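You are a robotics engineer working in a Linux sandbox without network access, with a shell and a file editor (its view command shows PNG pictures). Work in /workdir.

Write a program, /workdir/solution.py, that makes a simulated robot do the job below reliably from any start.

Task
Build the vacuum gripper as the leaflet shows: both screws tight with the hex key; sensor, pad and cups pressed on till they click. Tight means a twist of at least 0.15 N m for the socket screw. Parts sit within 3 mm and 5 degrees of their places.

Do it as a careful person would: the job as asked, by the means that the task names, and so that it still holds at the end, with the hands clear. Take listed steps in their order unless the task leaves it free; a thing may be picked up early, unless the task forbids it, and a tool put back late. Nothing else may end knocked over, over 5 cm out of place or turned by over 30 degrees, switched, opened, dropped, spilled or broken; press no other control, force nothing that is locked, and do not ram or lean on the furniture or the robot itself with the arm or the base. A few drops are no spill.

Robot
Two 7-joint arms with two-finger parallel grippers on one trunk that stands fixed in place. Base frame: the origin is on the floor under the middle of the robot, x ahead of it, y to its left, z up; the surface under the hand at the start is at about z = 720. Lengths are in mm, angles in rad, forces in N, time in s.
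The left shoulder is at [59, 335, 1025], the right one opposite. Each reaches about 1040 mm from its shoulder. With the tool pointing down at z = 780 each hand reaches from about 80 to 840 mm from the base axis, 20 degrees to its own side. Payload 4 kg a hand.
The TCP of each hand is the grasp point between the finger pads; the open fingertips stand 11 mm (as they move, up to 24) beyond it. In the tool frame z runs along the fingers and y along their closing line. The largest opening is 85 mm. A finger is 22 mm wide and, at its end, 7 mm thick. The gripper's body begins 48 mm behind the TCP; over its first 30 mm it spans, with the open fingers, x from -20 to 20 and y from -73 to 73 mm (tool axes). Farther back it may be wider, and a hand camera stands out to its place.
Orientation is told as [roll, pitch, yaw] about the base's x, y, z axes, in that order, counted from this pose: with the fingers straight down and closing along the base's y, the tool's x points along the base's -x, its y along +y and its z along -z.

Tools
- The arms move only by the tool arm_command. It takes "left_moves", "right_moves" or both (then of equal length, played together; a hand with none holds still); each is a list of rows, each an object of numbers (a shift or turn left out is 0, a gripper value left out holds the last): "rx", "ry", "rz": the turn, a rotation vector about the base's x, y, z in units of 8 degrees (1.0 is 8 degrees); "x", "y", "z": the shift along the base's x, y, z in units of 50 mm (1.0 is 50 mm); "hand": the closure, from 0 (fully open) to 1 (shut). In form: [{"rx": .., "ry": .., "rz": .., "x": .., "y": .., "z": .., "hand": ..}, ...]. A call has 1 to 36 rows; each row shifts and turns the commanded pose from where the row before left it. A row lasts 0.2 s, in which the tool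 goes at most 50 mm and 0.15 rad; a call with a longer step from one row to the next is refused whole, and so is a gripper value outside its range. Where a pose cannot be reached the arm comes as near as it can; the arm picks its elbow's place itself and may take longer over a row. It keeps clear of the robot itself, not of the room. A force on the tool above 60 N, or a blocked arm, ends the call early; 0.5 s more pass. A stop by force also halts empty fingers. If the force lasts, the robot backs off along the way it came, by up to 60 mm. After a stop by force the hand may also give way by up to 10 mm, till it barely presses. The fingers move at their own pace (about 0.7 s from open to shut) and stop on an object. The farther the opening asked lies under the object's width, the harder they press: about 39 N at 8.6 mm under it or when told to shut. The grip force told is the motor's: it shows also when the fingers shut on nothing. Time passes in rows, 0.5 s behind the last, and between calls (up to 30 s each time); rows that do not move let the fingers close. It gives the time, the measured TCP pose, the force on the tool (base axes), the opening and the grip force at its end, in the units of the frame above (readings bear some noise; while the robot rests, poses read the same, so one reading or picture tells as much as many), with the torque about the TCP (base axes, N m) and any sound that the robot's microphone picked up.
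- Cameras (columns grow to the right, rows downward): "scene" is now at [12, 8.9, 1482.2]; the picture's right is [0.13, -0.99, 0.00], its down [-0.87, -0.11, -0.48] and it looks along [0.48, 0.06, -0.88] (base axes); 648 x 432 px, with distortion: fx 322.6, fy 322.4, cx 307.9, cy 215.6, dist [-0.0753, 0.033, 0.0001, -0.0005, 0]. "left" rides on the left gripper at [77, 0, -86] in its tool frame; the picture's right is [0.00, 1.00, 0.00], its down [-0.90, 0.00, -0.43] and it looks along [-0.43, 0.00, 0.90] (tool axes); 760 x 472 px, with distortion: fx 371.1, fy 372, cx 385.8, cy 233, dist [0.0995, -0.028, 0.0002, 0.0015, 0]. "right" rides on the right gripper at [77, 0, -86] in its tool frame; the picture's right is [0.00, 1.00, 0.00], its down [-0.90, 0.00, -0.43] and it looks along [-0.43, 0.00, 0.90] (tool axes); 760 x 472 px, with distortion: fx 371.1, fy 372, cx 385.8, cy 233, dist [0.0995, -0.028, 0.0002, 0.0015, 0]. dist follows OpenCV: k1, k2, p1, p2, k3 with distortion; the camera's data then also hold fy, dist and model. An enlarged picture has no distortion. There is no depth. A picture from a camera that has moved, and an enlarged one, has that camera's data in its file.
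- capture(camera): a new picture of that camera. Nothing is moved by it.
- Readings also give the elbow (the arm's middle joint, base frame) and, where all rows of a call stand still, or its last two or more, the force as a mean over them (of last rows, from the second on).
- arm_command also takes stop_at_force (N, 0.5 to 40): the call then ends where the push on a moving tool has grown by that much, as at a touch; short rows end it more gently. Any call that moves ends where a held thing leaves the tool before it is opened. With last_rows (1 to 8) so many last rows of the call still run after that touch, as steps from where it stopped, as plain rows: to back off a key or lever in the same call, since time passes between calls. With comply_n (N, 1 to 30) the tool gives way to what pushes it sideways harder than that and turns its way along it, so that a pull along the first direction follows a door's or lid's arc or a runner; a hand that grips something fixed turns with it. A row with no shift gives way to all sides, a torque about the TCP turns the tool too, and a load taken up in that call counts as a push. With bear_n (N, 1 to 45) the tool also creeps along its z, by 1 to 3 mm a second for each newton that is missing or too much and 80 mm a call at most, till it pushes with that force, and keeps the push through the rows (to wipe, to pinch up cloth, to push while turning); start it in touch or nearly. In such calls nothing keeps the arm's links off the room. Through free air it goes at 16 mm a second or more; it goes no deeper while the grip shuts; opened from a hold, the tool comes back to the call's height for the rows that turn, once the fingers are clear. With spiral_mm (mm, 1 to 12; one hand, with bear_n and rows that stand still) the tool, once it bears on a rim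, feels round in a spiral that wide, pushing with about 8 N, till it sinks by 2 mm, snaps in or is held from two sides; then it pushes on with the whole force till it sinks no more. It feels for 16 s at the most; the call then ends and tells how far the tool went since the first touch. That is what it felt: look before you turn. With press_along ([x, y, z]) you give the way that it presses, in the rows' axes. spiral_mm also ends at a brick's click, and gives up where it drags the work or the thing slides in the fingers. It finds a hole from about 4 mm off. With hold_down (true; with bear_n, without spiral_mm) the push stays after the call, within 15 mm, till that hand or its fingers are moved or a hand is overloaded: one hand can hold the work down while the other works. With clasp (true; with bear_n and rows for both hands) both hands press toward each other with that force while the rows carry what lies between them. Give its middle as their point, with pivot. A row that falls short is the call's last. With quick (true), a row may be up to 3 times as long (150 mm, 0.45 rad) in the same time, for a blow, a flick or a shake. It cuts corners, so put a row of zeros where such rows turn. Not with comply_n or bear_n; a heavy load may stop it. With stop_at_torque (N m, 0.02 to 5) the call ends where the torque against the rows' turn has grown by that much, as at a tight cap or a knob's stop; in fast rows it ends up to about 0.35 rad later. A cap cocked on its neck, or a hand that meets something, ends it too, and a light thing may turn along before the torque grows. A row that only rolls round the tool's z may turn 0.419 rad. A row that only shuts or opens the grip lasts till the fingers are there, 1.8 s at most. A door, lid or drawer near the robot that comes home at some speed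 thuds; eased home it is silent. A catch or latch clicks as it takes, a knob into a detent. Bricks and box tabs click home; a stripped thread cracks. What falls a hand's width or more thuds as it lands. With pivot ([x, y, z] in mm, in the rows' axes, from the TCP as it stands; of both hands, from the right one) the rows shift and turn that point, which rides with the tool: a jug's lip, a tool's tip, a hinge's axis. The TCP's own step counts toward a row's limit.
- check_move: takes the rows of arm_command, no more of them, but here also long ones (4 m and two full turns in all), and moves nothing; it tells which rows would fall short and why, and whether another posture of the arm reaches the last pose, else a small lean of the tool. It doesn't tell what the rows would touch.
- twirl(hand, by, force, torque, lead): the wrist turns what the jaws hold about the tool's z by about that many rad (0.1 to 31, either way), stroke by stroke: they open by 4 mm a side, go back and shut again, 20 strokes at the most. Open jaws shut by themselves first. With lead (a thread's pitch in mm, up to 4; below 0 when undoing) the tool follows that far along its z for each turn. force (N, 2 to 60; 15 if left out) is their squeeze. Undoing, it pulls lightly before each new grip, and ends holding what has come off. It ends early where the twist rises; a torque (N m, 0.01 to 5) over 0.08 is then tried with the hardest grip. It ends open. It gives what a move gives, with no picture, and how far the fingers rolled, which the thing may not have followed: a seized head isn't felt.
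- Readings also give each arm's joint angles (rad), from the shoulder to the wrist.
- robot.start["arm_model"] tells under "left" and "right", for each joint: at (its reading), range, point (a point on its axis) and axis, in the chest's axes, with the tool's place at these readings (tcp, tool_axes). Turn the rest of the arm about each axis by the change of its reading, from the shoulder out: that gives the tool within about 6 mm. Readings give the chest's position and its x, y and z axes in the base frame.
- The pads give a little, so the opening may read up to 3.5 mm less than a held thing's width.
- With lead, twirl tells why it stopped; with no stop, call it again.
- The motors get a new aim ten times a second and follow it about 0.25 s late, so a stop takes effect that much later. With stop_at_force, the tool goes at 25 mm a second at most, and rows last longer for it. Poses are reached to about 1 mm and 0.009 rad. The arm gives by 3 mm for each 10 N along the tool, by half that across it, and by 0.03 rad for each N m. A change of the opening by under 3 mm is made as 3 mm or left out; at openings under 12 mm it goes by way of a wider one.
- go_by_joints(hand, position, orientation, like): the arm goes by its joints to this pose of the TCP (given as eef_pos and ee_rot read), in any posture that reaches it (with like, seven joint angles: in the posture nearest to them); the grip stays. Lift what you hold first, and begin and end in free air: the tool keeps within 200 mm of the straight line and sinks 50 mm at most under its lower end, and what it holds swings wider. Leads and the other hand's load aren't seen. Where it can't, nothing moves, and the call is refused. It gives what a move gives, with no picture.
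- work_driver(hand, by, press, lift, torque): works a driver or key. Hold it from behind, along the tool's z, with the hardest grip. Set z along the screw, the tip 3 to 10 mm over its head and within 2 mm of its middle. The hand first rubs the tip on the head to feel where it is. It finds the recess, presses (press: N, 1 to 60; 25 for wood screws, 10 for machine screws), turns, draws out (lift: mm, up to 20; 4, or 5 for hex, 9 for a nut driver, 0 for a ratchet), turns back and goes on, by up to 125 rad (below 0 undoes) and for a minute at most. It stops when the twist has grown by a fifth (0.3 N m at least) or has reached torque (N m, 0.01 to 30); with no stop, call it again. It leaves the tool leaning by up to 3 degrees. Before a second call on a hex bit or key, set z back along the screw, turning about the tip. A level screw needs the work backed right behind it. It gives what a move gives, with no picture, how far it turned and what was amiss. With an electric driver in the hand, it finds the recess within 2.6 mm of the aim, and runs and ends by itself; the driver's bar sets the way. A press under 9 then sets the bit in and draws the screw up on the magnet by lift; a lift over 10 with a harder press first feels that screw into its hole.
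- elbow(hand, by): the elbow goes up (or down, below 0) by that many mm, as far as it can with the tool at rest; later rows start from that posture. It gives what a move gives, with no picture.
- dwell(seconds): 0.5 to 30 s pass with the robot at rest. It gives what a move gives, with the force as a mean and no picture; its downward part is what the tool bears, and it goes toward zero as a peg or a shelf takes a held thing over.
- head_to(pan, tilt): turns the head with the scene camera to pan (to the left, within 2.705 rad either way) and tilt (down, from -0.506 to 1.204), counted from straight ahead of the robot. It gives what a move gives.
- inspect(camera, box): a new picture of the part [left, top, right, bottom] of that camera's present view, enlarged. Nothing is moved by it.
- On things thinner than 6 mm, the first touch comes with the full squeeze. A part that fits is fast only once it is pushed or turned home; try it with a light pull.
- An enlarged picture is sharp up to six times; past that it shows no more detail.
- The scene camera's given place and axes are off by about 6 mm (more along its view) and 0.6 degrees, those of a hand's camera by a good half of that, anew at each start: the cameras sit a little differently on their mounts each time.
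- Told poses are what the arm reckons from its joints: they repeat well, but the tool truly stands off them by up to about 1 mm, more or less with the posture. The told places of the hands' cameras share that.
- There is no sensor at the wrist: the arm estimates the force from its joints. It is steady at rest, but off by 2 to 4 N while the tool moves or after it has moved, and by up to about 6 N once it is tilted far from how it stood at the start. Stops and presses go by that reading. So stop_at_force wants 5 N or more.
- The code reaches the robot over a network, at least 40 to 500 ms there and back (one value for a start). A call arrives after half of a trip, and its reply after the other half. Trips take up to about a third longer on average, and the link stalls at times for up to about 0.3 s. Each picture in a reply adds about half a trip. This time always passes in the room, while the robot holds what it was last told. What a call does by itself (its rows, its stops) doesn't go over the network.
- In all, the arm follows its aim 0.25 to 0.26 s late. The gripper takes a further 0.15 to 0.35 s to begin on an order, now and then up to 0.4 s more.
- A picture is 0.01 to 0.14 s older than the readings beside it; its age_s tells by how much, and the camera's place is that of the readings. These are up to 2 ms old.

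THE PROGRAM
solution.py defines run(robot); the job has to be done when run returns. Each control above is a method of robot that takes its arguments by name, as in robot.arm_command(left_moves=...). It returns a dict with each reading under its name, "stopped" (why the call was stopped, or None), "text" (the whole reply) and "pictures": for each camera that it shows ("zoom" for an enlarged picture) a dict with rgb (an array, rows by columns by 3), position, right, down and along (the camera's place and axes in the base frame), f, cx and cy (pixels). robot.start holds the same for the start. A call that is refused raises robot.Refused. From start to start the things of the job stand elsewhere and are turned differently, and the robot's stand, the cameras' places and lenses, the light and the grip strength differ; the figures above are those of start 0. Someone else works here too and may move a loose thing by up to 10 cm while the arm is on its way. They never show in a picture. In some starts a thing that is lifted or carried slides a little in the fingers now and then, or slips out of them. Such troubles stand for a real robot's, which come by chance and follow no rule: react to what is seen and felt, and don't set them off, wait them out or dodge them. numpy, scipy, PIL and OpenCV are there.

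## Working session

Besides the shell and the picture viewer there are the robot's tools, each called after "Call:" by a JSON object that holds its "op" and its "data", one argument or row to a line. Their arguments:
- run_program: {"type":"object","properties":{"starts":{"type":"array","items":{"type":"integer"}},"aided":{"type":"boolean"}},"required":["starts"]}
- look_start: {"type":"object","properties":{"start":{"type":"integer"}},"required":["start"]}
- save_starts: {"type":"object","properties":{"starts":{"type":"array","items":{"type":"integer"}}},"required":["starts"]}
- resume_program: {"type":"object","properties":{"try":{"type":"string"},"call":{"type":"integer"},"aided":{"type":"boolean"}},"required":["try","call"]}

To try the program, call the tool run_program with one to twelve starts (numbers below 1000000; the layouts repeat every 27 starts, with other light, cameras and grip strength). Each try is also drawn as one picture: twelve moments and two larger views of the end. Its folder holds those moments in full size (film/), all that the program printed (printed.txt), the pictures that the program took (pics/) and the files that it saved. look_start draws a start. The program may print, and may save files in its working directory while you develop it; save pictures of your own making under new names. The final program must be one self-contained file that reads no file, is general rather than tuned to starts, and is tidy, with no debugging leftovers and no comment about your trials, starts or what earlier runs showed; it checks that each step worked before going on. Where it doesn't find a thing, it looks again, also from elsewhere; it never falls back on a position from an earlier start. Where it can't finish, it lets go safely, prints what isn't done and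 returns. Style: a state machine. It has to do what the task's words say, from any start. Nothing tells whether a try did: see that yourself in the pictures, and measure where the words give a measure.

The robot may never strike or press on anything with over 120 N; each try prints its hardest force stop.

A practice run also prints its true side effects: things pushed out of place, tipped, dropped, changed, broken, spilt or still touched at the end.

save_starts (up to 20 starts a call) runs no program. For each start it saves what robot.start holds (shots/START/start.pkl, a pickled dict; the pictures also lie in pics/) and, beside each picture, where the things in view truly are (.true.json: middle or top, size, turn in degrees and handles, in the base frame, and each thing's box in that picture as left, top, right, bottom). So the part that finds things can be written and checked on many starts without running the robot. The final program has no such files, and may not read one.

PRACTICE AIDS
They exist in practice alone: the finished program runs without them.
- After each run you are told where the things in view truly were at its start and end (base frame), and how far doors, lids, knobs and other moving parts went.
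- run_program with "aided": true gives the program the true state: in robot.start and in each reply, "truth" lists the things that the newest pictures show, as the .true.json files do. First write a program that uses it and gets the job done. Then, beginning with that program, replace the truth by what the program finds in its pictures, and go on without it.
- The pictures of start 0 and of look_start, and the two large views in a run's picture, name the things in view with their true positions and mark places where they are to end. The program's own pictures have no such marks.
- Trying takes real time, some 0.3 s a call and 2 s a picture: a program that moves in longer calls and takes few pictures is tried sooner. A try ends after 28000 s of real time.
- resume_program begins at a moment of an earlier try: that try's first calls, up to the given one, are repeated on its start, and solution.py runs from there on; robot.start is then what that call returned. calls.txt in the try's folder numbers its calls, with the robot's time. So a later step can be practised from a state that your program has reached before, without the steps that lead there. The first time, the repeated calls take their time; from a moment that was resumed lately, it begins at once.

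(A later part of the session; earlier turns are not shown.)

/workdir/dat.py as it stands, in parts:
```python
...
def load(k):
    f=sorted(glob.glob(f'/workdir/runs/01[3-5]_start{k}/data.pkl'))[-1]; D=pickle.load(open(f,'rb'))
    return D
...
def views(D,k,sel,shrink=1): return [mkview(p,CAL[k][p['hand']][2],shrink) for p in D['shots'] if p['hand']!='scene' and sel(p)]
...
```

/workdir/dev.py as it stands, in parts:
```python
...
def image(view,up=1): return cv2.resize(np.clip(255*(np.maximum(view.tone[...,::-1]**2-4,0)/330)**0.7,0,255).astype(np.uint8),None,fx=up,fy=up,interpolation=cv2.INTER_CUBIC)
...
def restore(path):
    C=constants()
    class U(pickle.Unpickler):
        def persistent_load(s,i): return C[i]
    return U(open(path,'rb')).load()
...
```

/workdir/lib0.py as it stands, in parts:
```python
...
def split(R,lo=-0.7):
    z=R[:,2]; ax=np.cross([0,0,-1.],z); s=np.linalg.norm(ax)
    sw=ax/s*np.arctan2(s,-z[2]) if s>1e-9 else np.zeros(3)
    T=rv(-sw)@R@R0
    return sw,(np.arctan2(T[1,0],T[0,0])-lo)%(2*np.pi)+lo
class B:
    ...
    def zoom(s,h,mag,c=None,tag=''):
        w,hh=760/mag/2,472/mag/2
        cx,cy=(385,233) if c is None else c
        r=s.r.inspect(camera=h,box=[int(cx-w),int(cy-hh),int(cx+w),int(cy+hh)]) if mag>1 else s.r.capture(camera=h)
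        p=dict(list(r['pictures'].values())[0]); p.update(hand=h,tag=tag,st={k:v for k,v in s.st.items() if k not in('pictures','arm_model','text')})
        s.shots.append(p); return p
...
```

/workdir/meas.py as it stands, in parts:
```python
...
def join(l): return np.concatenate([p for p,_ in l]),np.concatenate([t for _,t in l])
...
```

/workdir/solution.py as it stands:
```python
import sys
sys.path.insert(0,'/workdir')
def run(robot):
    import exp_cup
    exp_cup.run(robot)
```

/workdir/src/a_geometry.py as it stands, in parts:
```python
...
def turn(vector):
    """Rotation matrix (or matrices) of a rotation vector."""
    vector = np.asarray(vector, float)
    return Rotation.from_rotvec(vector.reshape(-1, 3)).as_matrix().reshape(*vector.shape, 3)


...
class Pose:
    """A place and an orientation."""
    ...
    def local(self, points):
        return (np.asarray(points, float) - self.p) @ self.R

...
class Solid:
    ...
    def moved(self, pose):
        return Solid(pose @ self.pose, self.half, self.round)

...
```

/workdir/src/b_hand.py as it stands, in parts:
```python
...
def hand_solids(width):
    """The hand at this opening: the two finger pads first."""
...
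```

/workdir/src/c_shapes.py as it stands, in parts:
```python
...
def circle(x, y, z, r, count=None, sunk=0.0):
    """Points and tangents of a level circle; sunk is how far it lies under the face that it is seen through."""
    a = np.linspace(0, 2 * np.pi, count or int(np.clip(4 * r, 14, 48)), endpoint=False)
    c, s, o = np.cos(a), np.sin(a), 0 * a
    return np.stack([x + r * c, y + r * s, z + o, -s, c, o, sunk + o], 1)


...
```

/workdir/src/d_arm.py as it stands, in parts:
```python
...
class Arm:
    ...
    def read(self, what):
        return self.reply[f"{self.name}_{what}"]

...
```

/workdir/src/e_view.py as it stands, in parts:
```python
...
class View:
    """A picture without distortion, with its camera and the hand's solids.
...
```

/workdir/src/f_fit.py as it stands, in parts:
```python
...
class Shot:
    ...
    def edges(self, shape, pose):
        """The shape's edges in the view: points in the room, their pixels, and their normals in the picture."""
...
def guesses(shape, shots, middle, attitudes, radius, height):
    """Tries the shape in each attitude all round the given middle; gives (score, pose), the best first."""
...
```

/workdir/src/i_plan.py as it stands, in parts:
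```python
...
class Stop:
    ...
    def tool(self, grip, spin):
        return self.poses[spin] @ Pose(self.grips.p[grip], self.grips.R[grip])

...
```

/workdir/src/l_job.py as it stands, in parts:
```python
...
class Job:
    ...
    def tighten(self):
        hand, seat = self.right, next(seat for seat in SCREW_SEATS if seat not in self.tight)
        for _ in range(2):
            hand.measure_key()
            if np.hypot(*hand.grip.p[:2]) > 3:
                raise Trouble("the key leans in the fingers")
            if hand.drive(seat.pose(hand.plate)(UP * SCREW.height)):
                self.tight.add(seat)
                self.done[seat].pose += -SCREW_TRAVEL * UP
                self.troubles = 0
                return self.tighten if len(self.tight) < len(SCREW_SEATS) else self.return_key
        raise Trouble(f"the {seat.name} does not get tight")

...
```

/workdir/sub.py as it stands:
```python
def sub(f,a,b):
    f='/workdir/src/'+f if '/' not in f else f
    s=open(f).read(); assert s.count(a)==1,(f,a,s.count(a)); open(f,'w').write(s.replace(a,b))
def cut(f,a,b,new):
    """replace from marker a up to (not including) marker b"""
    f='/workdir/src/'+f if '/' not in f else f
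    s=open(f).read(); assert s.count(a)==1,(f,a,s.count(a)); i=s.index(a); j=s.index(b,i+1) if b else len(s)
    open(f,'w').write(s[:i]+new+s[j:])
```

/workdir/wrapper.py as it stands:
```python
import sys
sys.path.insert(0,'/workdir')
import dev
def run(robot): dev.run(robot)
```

```bash
cd /workdir; cat > rv.py <<'E'
"""Reload pictures of a run as views."""
import glob,pickle,os,re,json,numpy as np,cv2,prog as P,dev
def job_at(run,n):
    f=[f for f in sorted(glob.glob(f'runs/{run}/ck*.pkl')) if int(f[-8:-4])<=n][-1]
    return dev.restore(f)[2]
def view(run,n,shrink=1,job=None):
    job=job or job_at(run,n); p=pickle.load(open(f'runs/{run}/p{n:04d}.pkl','rb'))
    f=[f for f in glob.glob(f'runs/{run}/pics/*zoom.png') if int(os.path.basename(f).split('_')[0])==n][0]
    p['rgb']=cv2.imread(f)[...,::-1]
    h=job.left if p['camera']=='left' else job.right; tp,tR,op=p['tool'][0]; tool=P.Pose(tp,tR)
    v=P.View(p,h.camera.error,[s.moved(tool) for s in P.hand_solids(round(op))[:8]],shrink,h.camera.table); v.n=n; v.tool=tool; v.opening=op
    return v
E
ls runs/016_start3/pics | grep -E "^4(0[5-9]|1[0-4])"; cat > t21.py <<'E'
from rv import *
for s in (0,2,3,4,5,6,7,9,10,11):
    run=f'016_start{s}'; fresh=False; out=[]
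    for l in open(f'runs/{run}/log.txt'):
        if ' pick R key' in l and 'w16' in l: fresh=True
        m=re.match(r' *(\d+) +\S+ +tip ',l)
        if m:
            n=int(m[1]); v=view(run,n,2); before=v.tool@P.Pose((0,0,94.3),P.DOWNWARD)
            shots=P.TIP.shots([v],before.p,[]); shots[0].tint=None
            g=P.guesses(P.KEY_TIP,shots,before(P.KEY_TIP.middle),[before.R],8,0)[0][1]
            f,sh,c=P.fit(P.KEY_TIP,g,shots,P.SPANS,[3,3,0,0,0,0]); d=v.tool.local(f.p)
            out.append(f"{'*' if fresh else ''}({d[0]:.1f},{d[1]:.1f}|{sh:.1f})"); fresh=False
    print(s,' '.join(out[:16]))
E
python3 t21.py
```

```text
405_zoom.json
405_zoom.pngTraceback (most recent call last):
  File "/workdir/t21.py", line 8, in <module>
    n=int(m[1]); v=view(run,n,2); before=v.tool@P.Pose((0,0,94.3),P.DOWNWARD)
                   ~~~~^^^^^^^^^
  File "/workdir/rv.py", line 8, in view
    f=[f for f in glob.glob(f'runs/{run}/pics/*zoom.png') if int(os.path.basename(f).split('_')[0])==n][0]
      ~~~~~~~~~~~~~~~~~~~~~~~~~~~~~~~~~~~~~~~~~~~~~~~~~~~~~~~~~~~~~~~~~~~~~~~~~~~~~~~~~~~~~~~~~~~~~~~~~^^^
IndexError: list index out of range
```

```bash
cd /workdir; ls runs/016_start3/pics | grep zoom.png | sed 's/_zoom.png//' | sort -n | tr '\n' ' ' | cut -c1-900; echo; ls runs/016_start3/p0*.pkl | wc -l; df -h . | tail -1; du -sh runs
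```

```text
006 010 015 020 024 029 034 039 043 047 051 055 060 064 068 072 076 080 084 087 091 095 099 103 107 110 115 119 122 126 129 133 136 140 143 147 151 154 158 161 164 168 172 176 179 182 187 190 193 196 200 203 206 209 213 216 220 223 227 230 233 236 239 243 246 249 252 256 260 263 266 269 272 275 280 283 286 296 297 306 310 319 320 328 331 335 343 344 353 356 366 372 375 380 390 391 400 405 415 421 424 429 437 438 447 452 453 456 463 464 486 487 496 497 514 515 533 534 545 548 551 552 555 564 565 579 580 591 594 597 606 612 616 620 628 629 638 663 673 674 683 708 718 719 727 731 738 739 748 752 759 760 769 773 783 784 791 794 804 805 814 818 828 829 838 843 851 852 861 865 872 873 882 886 894 895 896 905 933 941 942 943 950 977 985 986 987 997 1026 1035 1039 1043 1046 1049 1052 1055 1059 1066 1067 1077 

199
/dev/vda        252G  3.8G   78G   5% /
2.3G	runs
```

```bash
cd /workdir; python3 - <<'E'
from sub import sub
s=open('rv.py').read()
s=s.replace("""f=[f for f in glob.glob(f'runs/{run}/pics/*zoom.png') if int(os.path.basename(f).split('_')[0])==n][0]""","""f=sorted(glob.glob(f'runs/{run}/pics/*zoom.png'),key=lambda f:int(os.path.basename(f).split('_')[0]))[sorted(glob.glob(f'runs/{run}/p[0-9]*.pkl')).index(f'runs/{run}/p{n:04d}.pkl')]""")
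open('rv.py','w').write(s)
E
python3 t21.py
```

```text
0 *(-0.6,0.3|1.0) (-2.0,1.2|1.0) (-5.4,-8.4|0.6) (-5.4,-8.6|0.5) (-11.2,1.6|0.0) (-1.6,-3.7|0.0) (-1.6,8.7|0.0) (1.6,-8.1|0.0) (-1.1,-8.9|0.0) (-1.3,-5.7|0.0)
2 *(-0.7,0.5|1.0) (-0.9,0.1|1.0) (-1.3,0.3|1.0)
3 *(0.1,-0.4|0.8) (0.3,-0.2|0.9) (-0.2,0.5|0.9) (-0.3,-0.1|0.8) (-0.3,0.1|0.8) *(0.1,0.0|1.0) (0.4,-0.2|1.0)
4 *(1.0,0.8|1.0) (2.8,-0.1|0.9) (2.2,0.2|0.9) (-11.2,1.4|0.0)
5 *(-1.4,0.7|0.8) (-2.2,0.6|0.8) (-3.5,0.3|0.7)
6 *(1.4,0.7|0.9) (4.2,0.5|1.0) (3.3,0.8|1.0) *(1.2,0.6|1.0) (1.2,-0.3|0.9) (2.4,0.8|1.0) (-3.5,8.6|0.5) (-4.0,8.5|0.5)
7 *(0.9,0.7|1.0) (0.1,0.0|1.0) (-0.7,0.3|1.0)
9 *(-1.0,0.3|1.0) (-1.4,0.2|1.0) (-1.3,0.3|1.0) *(-0.7,0.0|1.0) (-0.8,0.8|1.0) (-0.8,0.8|1.0) *(-1.3,1.0|1.0) (-1.5,0.9|1.0) (-1.3,0.5|1.0) *(-0.6,0.7|1.0) (-0.8,0.6|1.0) (-0.4,0.5|1.0) *(-0.3,1.2|1.0) (-0.5,0.7|1.0) (-0.1,0.5|1.0) *(1.6,0.8|1.0)
10 *(0.3,0.4|1.0) (0.4,-0.8|1.0) (1.2,-0.7|1.0) *(0.8,-0.0|1.0) (0.3,-0.8|1.0) (-0.3,-0.4|1.0) (0.2,-0.6|1.0) *(-1.5,0.4|1.0) (-1.9,-0.1|1.0) (-1.7,-0.5|1.0) *(0.4,-0.0|1.0) (0.1,-1.0|1.0)
11 *(0.7,-0.1|1.0) (1.7,-0.4|0.9) (-4.8,8.2|0.5)
```

```bash
cd /workdir; cat > t22.py <<'E'
from rv import *
ims=[]
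for run,n in (('016_start0',459),('016_start0',488),('016_start0',650),('016_start4',478),('016_start6',410),('016_start6',483),('016_start6',502),('016_start11',430),('016_start5',None)):
    if n is None: n=[int(l.split()[0]) for l in open(f'runs/{run}/log.txt') if 'measure_key' in l][-1]
    v=view(run,n,1); tool=v.tool; before=tool@P.Pose((0,0,94.3),P.DOWNWARD)
    kind=P.KINDS['key']; shots=kind.shots([v],before(P.KEY.middle),[])
    res=[]
    for rot in np.arange(-0.12,0.121,0.03):
      best=[]
      for dx in (-4,0,4):
        for dz in (0,4,8):
            R=P.turn(rot*tool.R[:,1])@before.R; c=before(96*P.UP)+tool.R@(dx,0,dz)
            p,sh,cnt=P.fit(P.KEY,P.Pose(c-R@(96*P.UP),R),shots,P.SPANS,[2,0.5,2,0.003,0.002,0.003],tool.R)
            best.append((sh,p))
      sh,p=max(best,key=lambda b:b[0]); res.append((sh,rot,p))
    print(run,n,' '.join(f'{r:+.2f}:{s:.2f}' for s,r,p in res)); sh,rot,p=max(res,key=lambda b:b[0]); print('   tip',tool.local(p.p).round(1),'handle',tool.local(p(96*P.UP)).round(1),' at rot0 tip',tool.local(res[4][2].p).round(1))
    im=dev.image(v)
    for u in shots[0].edges(P.KEY,p)[1]: cv2.circle(im,(int(u[0]),int(u[1])),1,(0,255,255),-1)
    ims.append(im[130:,200:560])
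cv2.imwrite('v/a.png',np.vstack([np.hstack(ims[:4]),np.hstack(ims[4:8])]))
E
python3 t22.py
```

```text
016_start0 459 -0.12:0.81 -0.09:0.78 -0.06:0.78 -0.03:0.71 +0.00:0.79 +0.03:0.72 +0.06:0.61 +0.09:0.56 +0.12:0.54
   tip [-14.6   0.4  98. ] handle [-3.1  0.5  2.7]  at rot0 tip [ -3.5   0.3 101.5]
016_start0 488 -0.12:0.62 -0.09:0.64 -0.06:0.68 -0.03:0.68 +0.00:0.57 +0.03:0.55 +0.06:0.50 +0.09:0.47 +0.12:0.44
   tip [ -6.2   0.2 103.6] handle [-0.5  0.3  7.8]  at rot0 tip [  0.9   0.  101.5]
016_start0 650 -0.12:0.07 -0.09:0.09 -0.06:0.09 -0.03:0.07 +0.00:0.07 +0.03:0.08 +0.06:0.07 +0.09:0.06 +0.12:0.07
   tip [-9.6  0.2 94.1] handle [-3.9  0.2 -1.7]  at rot0 tip [-4.2  0.  93.2]
016_start4 478 -0.12:0.83 -0.09:0.79 -0.06:0.62 -0.03:0.72 +0.00:0.74 +0.03:0.69 +0.06:0.64 +0.09:0.59 +0.12:0.52
   tip [-13.6  -0.5 104. ] handle [-2.2 -0.5  8.7]  at rot0 tip [  0.1  -0.2 100.7]
016_start6 410 -0.12:0.74 -0.09:0.80 -0.06:0.82 -0.03:0.80 +0.00:0.79 +0.03:0.77 +0.06:0.70 +0.09:0.57 +0.12:0.53
   tip [ -7.8   0.2 101.5] handle [-2.1  0.2  5.7]  at rot0 tip [ -0.7   0.2 100.1]
016_start6 483 -0.12:0.71 -0.09:0.78 -0.06:0.78 -0.03:0.76 +0.00:0.70 +0.03:0.72 +0.06:0.60 +0.09:0.53 +0.12:0.52
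   tip [-11.4   0.3 102. ] handle [-2.8  0.4  6.4]  at rot0 tip [ -3.6   0.4 100.9]
016_start6 502 -0.12:0.51 -0.09:0.74 -0.06:0.76 -0.03:0.55 +0.00:0.61 +0.03:0.51 +0.06:0.47 +0.09:0.43 +0.12:0.41
   tip [ -6.9   0.4 106.8] handle [-1.1  0.5 11. ]  at rot0 tip [  0.3   0.2 104.5]
016_start11 430 -0.12:0.83 -0.09:0.70 -0.06:0.76 -0.03:0.73 +0.00:0.69 +0.03:0.67 +0.06:0.54 +0.09:0.42 +0.12:0.37
   tip [-12.8  -0.7 104.3] handle [-1.3 -0.8  8.9]  at rot0 tip [ -1.2  -0.3 102.3]
016_start5 412 -0.12:0.77 -0.09:0.72 -0.06:0.76 -0.03:0.79 +0.00:0.69 +0.03:0.57 +0.06:0.51 +0.09:0.50 +0.12:0.40
   tip [-3.8  0.4 94. ] handle [-0.9  0.5 -2. ]  at rot0 tip [-2.4  0.2 98.1]
```

View /workdir/v/a.png

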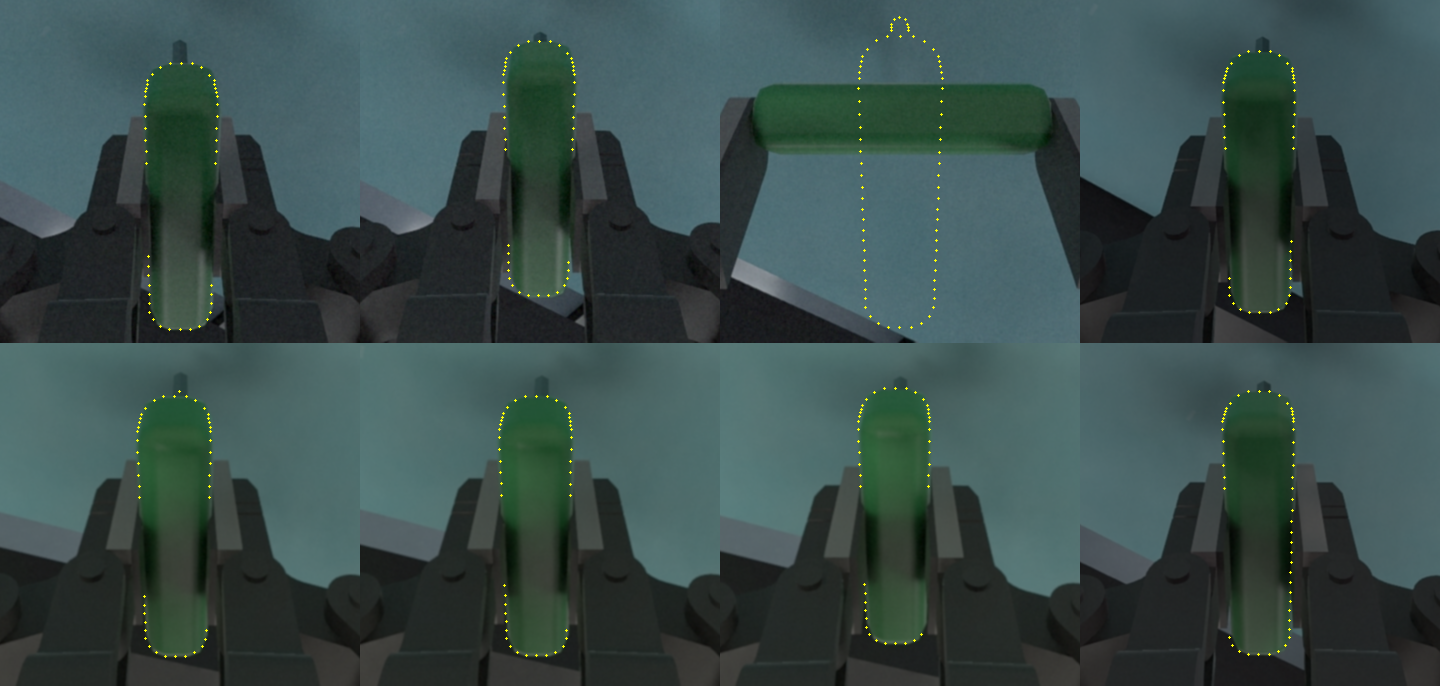

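```bash
cd /workdir && cp wrapper.py solution.py && wc -l src/*.py && cat src/a_geometry.py src/b_hand.py src/c_shapes.py
```

```text
  164 src/a_geometry.py
   56 src/b_hand.py
  132 src/c_shapes.py
  182 src/d_arm.py
  116 src/e_view.py
  148 src/f_fit.py
  135 src/g_kinds.py
  144 src/h_bench.py
  264 src/i_plan.py
   43 src/j_seats.py
  358 src/k_hand.py
  317 src/l_job.py
 2059 total
"""Assembles the vacuum gripper on its stand, in the order of the leaflet.

Lengths are in mm and angles in rad. The program is a state machine (class Job) on top of
  - models of the parts, the fixtures and the hand, made of boxes and cylinders,
  - vision, which fits these models to pictures from the hand cameras,
  - a planner, which chooses collision-free grips and turns parts over by regripping,
  - the arms' moves, with force stops wherever something may be touched.
"""
import contextlib
import itertools
from collections import namedtuple
from functools import lru_cache

import cv2
import numpy as np
from scipy.spatial.transform import Rotation

TABLE = 720.0
UP = np.array([0.0, 0.0, 1.0])
DOWNWARD = np.diag([-1.0, 1.0, -1.0])


# ---------------------------------------------------------------------------------------------
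# Geometry
# ---------------------------------------------------------------------------------------------

def turn(vector):
    """Rotation matrix (or matrices) of a rotation vector."""
    vector = np.asarray(vector, float)
    return Rotation.from_rotvec(vector.reshape(-1, 3)).as_matrix().reshape(*vector.shape, 3)


def unit(v):
    v = np.asarray(v, float)
    return v / np.maximum(np.linalg.norm(v, axis=-1, keepdims=True), 1e-9)


def angle(a, b):
    return np.arccos(np.clip((unit(a) * unit(b)).sum(-1), -1, 1))


def wrap(a):
    return (a + np.pi) % (2 * np.pi) - np.pi


def swing(a, b):
    """Rotation vector of the shortest turn that takes direction a to direction b."""
    axis = np.cross(a, b) + [1e-9, 0, 0]
    return unit(axis) * angle(a, b)[..., None]


def heading(a):
    return np.array([np.cos(a), np.sin(a), 0.0])


class Pose:
    """A place and an orientation."""

    def __init__(self, p=(0, 0, 0), R=np.eye(3)):
        self.p, self.R = np.array(p, float), R

    def __call__(self, points):
        return np.asarray(points, float) @ self.R.T + self.p

    def __matmul__(self, other):
        return Pose(self(other.p), self.R @ other.R)

    def __add__(self, shift):
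        return Pose(self.p + shift, self.R)

    def local(self, points):
        return (np.asarray(points, float) - self.p) @ self.R

    def inverse(self):
        return Pose(-self.p @ self.R, self.R.T)

    @property
    def axis(self):
        return self.R[:, 2]

    @property
    def yaw(self):
        return np.arctan2(self.R[1, 0], self.R[0, 0])

    @property
    def tilt(self):
        return float(angle(self.axis, UP))


class Solid:
    """A box or, if round, a cylinder about its own z."""

    def __init__(self, pose, half, round_=False):
        self.pose, self.half, self.round = pose, np.array(half, float), round_

    def moved(self, pose):
        return Solid(pose @ self.pose, self.half, self.round)

    def corners(self, grow=0.0):
        ring = RING[::3] if self.round else np.array([[1, 1, 0], [1, -1, 0], [-1, -1, 0], [-1, 1, 0]])
        return self.pose(np.vstack([ring + UP, ring - UP]) * (self.half + grow))

    def skin(self, step):
        """Points on the surface, at most step apart."""
        ticks = [np.linspace(-1, 1, int(np.ceil(2 * h / step)) + 1) for h in self.half]
        grid = np.stack(np.meshgrid(*ticks), -1).reshape(-1, 3)
        grid = grid[abs(grid).max(1) > 0.999]
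        if self.round:
            grid[:, :2] = unit(grid[:, :2]) * abs(grid[:, :2]).max(1, keepdims=True)
        return self.pose(grid * self.half)


RING = np.array([heading(a) for a in np.arange(48) * np.pi / 24])


def box(x, y, z0, z1, hx, hy, yaw=0.0):
    return Solid(Pose((x, y, (z0 + z1) / 2), turn(UP * yaw)), (hx, hy, (z1 - z0) / 2))


def post(x, y, z0, z1, r):
    return Solid(Pose((x, y, (z0 + z1) / 2)), (r, r, (z1 - z0) / 2), True)


class Obstacles:
    """A set of solids, arranged for distance queries."""

    def __init__(self, solids):
        self.p = np.array([s.pose.p for s in solids])
        self.R = np.array([s.pose.R for s in solids])
        self.half = np.array([s.half for s in solids])
        self.round = np.array([s.round for s in solids])
        reach = (abs(self.R) @ self.half[..., None])[..., 0]
        self.low, self.high = self.p - reach, self.p + reach
        sides = np.array([(x, y, z) for x in (-1, 1) for y in (-1, 1) for z in (-1, 1)], float)
        half = self.half * np.where(self.round[:, None], [0.71, 0.71, 1], 1)
        self.corners = ((sides * half[:, None]) @ self.R.transpose(0, 2, 1) + self.p[:, None]).reshape(-1, 3)

    def gap(self, points, most=12.0):
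        """Least distance of the points from the solids (below 0 inside), up to most."""
        near = ((points.max(0) > self.low - most) & (points.min(0) < self.high + most)).all(1)
        if not near.any():
            return most
        local = (points[None] - self.p[near, None]) @ self.R[near]
        d = abs(local) - self.half[near, None]
        rounds = self.round[near]
        d[rounds, :, 0] = np.hypot(local[rounds, :, 0], local[rounds, :, 1]) - self.half[near][rounds, :1]
        d[rounds, :, 1] = -1e3
        outside = np.maximum(d, 0)
        return min(most, float((np.sqrt((outside * outside).sum(2)) + np.minimum(d.max(2), 0)).min()))

    def hide(self, points, eye):
        """Which of the points the solids hide from the eye."""
        o = (points[None] - self.p[:, None]) @ self.R
        d = (eye - self.p[:, None]) @ self.R - o + 1e-9
        half = np.maximum(self.half[:, None] - 0.3, 0.01)
        t0, t1 = (-half - o) / d, (half - o) / d
        first, last = np.minimum(t0, t1).max(2), np.maximum(t0, t1).min(2)
        a, b = (d[..., :2] ** 2).sum(2), (o[..., :2] * d[..., :2]).sum(2)
        root = np.sqrt(np.maximum(b * b - a * ((o[..., :2] ** 2).sum(2) - half[..., 0] ** 2), 0))
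        first = np.where(self.round[:, None], np.maximum(first, (-b - root) / a), first)
        last = np.where(self.round[:, None], np.minimum(last, (-b + root) / a), last)
        return ((last > np.maximum(first, 0)) & (first < 1)).any(0)


# ---------------------------------------------------------------------------------------------
# The hand, in its tool frame
# ---------------------------------------------------------------------------------------------

STROKE = 85.0


def fingertip(width):
    """How far the fingertips stand beyond the TCP at this opening."""
    return np.sqrt(57.15 ** 2 - (width / 2 - 5.7) ** 2) - 32.7


def link(a, b, half_x, half_thick):
    """A bar of the finger linkage between two points (y, z)."""
    a, b = np.array([0, *a]), np.array([0, *b])
    R = turn([np.arctan2(a[1] - b[1], b[2] - a[2]), 0, 0])
    return Solid(Pose((a + b) / 2, R), (half_x, half_thick, np.linalg.norm(b - a) / 2))


@lru_cache(None)
def hand_solids(width):
    """The hand at this opening: the two finger pads first."""
    h, e, shut = width / 2, fingertip(width), 1 - width / STROKE
    crank = (62 - 7 * shut, -87 + 24 * shut)
    solids = [box(0, s * (h + 3.5), e - 37, e, 11, 3.5) for s in (1, -1)]
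    for s in (1, -1):
        solids += [link((s * (h + 5), e - 24), (s * (h + 25), e - 51), 12, 5),
                   link((s * (h + 22), e - 47), (s * crank[0], crank[1]), 13, 7),
                   link((s * (h + 9), e - 40), (s * 13, -77), 19.5, 6)]
    camera = Solid(Pose((82, 0, -97), turn([0, -0.445, 0])), (22, 22, 13))
    return solids + [camera, box(0, 0, -90, -60, 20, 62), box(0, 0, -150, -72, 37, 43),
                     box(52, 0, -185, -120, 42, 52), post(0, 0, -330, -150, 48)]


@lru_cache(None)
def hand_skin(width):
    """Points on the hand's surface, in three groups: finger pads, linkage, body."""
    solids = hand_solids(width)
    return [np.vstack([s.skin(step) for s in group])
            for group, step in ((solids[:2], 4.5), (solids[2:8], 9), (solids[8:], 22))]


@lru_cache(None)
def hand_body(width):
    return Obstacles(hand_solids(width))


def clearance(obstacles, tool, width, most=12.0):
    """The hand's distance from the obstacles at this tool pose and opening, up to most."""
    width = min(int(round(width)), int(STROKE))
    gap = min(obstacles.gap(tool(points), most) for points in hand_skin(width))
    corners = tool.local(obstacles.corners)
    corners = corners[(abs(corners - [30, 0, -150]) < np.array([80, 75, 180]) + most).all(1)]
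    return min(gap, hand_body(width).gap(corners, most)) if len(corners) and gap > 0 else gap


# ---------------------------------------------------------------------------------------------
# The things. Each has its own frame: z is up once it is mounted, and starts at its underside.
# ---------------------------------------------------------------------------------------------

def circle(x, y, z, r, count=None, sunk=0.0):
    """Points and tangents of a level circle; sunk is how far it lies under the face that it is seen through."""
    a = np.linspace(0, 2 * np.pi, count or int(np.clip(4 * r, 14, 48)), endpoint=False)
    c, s, o = np.cos(a), np.sin(a), 0 * a
    return np.stack([x + r * c, y + r * s, z + o, -s, c, o, sunk + o], 1)


def line(a, b, count=10):
    """Points and tangents of a straight edge."""
    a, b = np.array(a, float), np.array(b, float)
    t = (np.arange(count)[:, None] + 0.5) / count
    return np.hstack([a + t * (b - a), np.tile([*unit(b - a), 0], (count, 1))])


def rectangle(z, hx, hy, count=14):
    corners = [(hx, hy, z), (-hx, hy, z), (-hx, -hy, z), (hx, -hy, z)]
    return np.vstack([line(corners[i - 1], corners[i], count) for i in range(4)])


def silhouette(corners, eye):
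    """Points and tangents of the outline of a convex body."""
    R = turn(swing(UP, corners.mean(0) - eye))
    seen = (corners - eye) @ R
    ring = corners[cv2.convexHull(np.float32(seen[:, :2] / seen[:, 2:]), returnPoints=False).ravel()]
    return [line(a, b, int(1 + np.linalg.norm(b - a) / 3)) for a, b in zip(ring, np.roll(ring, 1, 0))]


def bevelled(solid, bevel):
    """The corners of a box with bevelled edges."""
    return np.vstack([Solid(solid.pose, solid.half - bevel * (1 - axis)).corners() for axis in np.eye(3)])


class Shape:
    """A thing's solids, its sharp edges, its round flanks as (x, y, r0, z0, r1, z1) and the corners of a convex part."""

    def __init__(self, solids, edges, flanks=(), coloured=None, opaque=None, convex=None):
        self.solids, self.edges, self.flanks, self.convex = solids, np.vstack(edges), flanks, convex
        self.coloured, self.opaque = coloured or solids, Obstacles(opaque or solids)
        self.height = max(s.corners()[:, 2].max() for s in solids)
        self.middle = UP * self.height / 2
        self.skin = np.vstack([s.skin(max(3.5, s.half.max() / 5)) for s in solids])
        self.core = np.vstack([Solid(s.pose, s.half * 0.8, s.round).skin(max(3.0, s.half.max() / 3)) for s in self.coloured])
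        self.radius = max(np.linalg.norm(s.corners() - self.middle, axis=1).max() for s in solids)

    def outline(self, eye):
        """Points and tangents of the edges that are seen from the eye (given in the thing's frame)."""
        edges = [self.edges]
        for x, y, r0, z0, r1, z1 in self.flanks:
            cos = (r0 + (r1 - r0) * (eye[2] - z0) / (z1 - z0)) / np.hypot(eye[0] - x, eye[1] - y)
            if abs(cos) < 1:
                for side in (1, -1):
                    out = heading(np.arctan2(eye[1] - y, eye[0] - x) + side * np.arccos(cos))
                    edges.append(line([x, y, z0] + r0 * out, [x, y, z1] + r1 * out, int(min(2 + (z1 - z0) / 2, 10))))
        edges = np.vstack(edges)
        edges = edges[~self.opaque.hide(edges[:, :3] + edges[:, 6:] * UP, eye)]
        return edges if self.convex is None else np.vstack([edges, *silhouette(self.convex, eye)])


def lathe(profile, rims, coloured=slice(None)):
    """A round thing from its profile and its sharp rims, both as (radius, z) from below."""
    flanks = [(0, 0, *a, *b) for a, b in zip(profile, profile[1:]) if b[1] > a[1]]
    solids = []
    for _, _, r0, z0, r1, z1 in flanks:
        ticks = np.linspace(0, 1, int(np.ceil(abs(r1 - r0) / 1.7)) + 1 + (r0 == r1))
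        solids += [post(0, 0, z0 + a * (z1 - z0), z0 + b * (z1 - z0), r0 + (r1 - r0) * (a + b) / 2 - abs(r1 - r0) * (b - a) / 4)
                   for a, b in zip(ticks, ticks[1:])]
    return Shape(solids, [circle(0, 0, z, r, None, *sunk) for r, z, *sunk in rims], [f for f in flanks if f[5] - f[3] > 1.5], solids[coloured])


CORNERS = [(1, 1), (1, -1), (-1, 1), (-1, -1)]
STEMS = [(50.0 * a, 50.0 * b) for a, b in CORNERS]
SCREW_HOLES = [(21.0, 0.0), (-21.0, 0.0)]
SENSOR_HOLE = (0.0, -53.0)


def flange_holes(z):
    return [circle(x, y, z, 4.5) for x, y in SCREW_HOLES] + [circle(0, 27, z, 3.5), circle(0, -27, z, 5)]


STAND = Shape(
    [box(0, 0, 0, 8, 50, 60), post(0, 0, 8, 29, 22), box(0, 0, 29, 45, 31, 38),
     post(0, 27, 45, 57, 3), post(0, -27, 45, 57, 4.5)],
    [rectangle(45, 31, 38), circle(0, 27, 57, 2), circle(0, -27, 57, 3.5)]
    + [circle(x, y, 45, 4.15, 20) for x, y in SCREW_HOLES] + [circle(40.7 * a, 50.6 * b, 9, 3.4) for a, b in CORNERS],
    [(0, 27, 3, 46, 3, 55), (0, -27, 4.5, 46, 4.5, 55)])

BRASSWORK = [post(0, 0, 8, 18, 9), post(0, 0, 18, 28, 5)] + [post(x, y, 7.6, 41, 4) for x, y in STEMS]

PLATE = Shape(
    [box(0, 0, 0, 8, 31, 38), post(*SENSOR_HOLE, 0, 8, 12), *BRASSWORK]
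    + [solid for x, y in STEMS for solid in (box(0.72 * x, 0.72 * y, 0, 7.6, 20, 7.5, np.arctan2(y, x)),
                                             post(x, y, 0, 7.6, 11))],
    flange_holes(8) + [circle(*SENSOR_HOLE, 8, 6.2), circle(*SENSOR_HOLE, 8, 12), circle(0, 0, 28, 4),
                       line((31, -20, 8), (31, 20, 8)), line((-31, -20, 8), (-31, 20, 8)), line((-20, 38, 8), (20, 38, 8))]
    + [circle(x, y, z, r, 18) for x, y in STEMS for z, r in ((41, 3), (7.5, 11))],
    [(0, 0, 9, 9, 9, 17), (0, 0, 5, 20, 5, 27)] + [(x, y, 4, 10, 4, 39) for x, y in STEMS], BRASSWORK)

GASKET = Shape([box(0, 0, 0, 4, 31, 38)], flange_holes(4) + [rectangle(4, 31, 38)])

HANDLE = box(0, 0, 86, 106, 35, 8)
KEY = Shape([HANDLE, post(0, 0, 0, 76, 3.3), post(0, 0, 76, 86, 6)], [circle(0, 0, 0, 3.2, 8)], [(0, 0, 3.2, 1, 3.2, 35), (0, 0, 3.2, 35, 3.2, 70)],
            [HANDLE], convex=bevelled(HANDLE, 4))

KEY_TIP = lathe([(3.2, 0), (3.2, 10)], [(3.2, 0)])
SCREW = lathe([(3, 0), (4, 1.3), (4, 22), (6.5, 22), (6.5, 30)], [(2.8, 0), (6.5, 22), (6.4, 29.8)])
SENSOR = lathe([(4.5, 0), (6, 1.5), (6, 12), (8, 12), (8, 34)], [(4.5, 0), (8, 12), (7.8, 33.7), (5.4, 34.2)], slice(2, 3))
PAD = lathe([(11, 0), (11, 11.5), (24, 18), (26, 18), (26, 27)], [(11, 0.3), (26, 18.3), (26, 26.5), (8.9, 27), (7.6, 27)])
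COLLAR = lathe([(9, 0), (9, 10)], [(9, 0.4), (9, 9.6), (4.3, 0.8, -0.8), (4.3, 9.2, 0.8)])
CUP = lathe([(7.5, 0), (7.5, 9), (9.8, 11.4), (7.5, 14), (11, 18.7)],
            [(7.5, 0.4), (4.15, 0.8, -0.8), (9.8, 11.4), (11, 18.5), (4.85, 15.2, 3.5)])
SPRING = Shape([post(0, 0, 0, 16, 7)], [circle(0, 0, z, r, 30) for z in (1, 15) for r in (5.3, 6.8)],
               [(0, 0, 6.8, 1, 6.8, 15)], opaque=[post(0, 0, 1, 15, 6.8)])

LEAFLET = Shape([box(0, 0, 0, 297, 0.3, 210)],
                [line((0, a, b), (0, c, d), 25) for a, b, c, d in
                 ((-210, 0, 210, 0), (210, 0, 210, 297), (210, 297, -210, 297), (-210, 297, -210, 0))])

PEGS = [(x, y) for x in (-75, -25, 25) for y in (-75, -25, 25, 75)] + [(80, 40)]
BASES = [box(0, 215, 0, 6, 110, 100), box(5, -200, 0, 6, 115, 70), box(-20, -375, 0, 6, 23, 75), STAND.solids[0]]
BOLTS = [post(b.pose.p[0] + i * (b.half[0] - inset), b.pose.p[1] + j * (b.half[1] - inset), 6, b.half[2] * 2 + 1.5, 3.5)
         for b, inset in zip(BASES, (6, 6, 6, 9.3)) for i, j in CORNERS]
FITTINGS = (BOLTS + [post(x, 215 + y, 6, 13.5, 3) for x, y in PEGS]
            + [box(x, y, 6, 14, 25, 4) for x in (45, -70) for y in (-185, -215)])
SOCKET = post(80, 175, 6, 20, 13)
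RACK = box(-20, -375, 6, 36, 13, 60)
STAND_LABEL = box(-40, 0, 8, 8.1, 6.5, 36)
KEY_HOME = Pose((-20, -420, 3))
```

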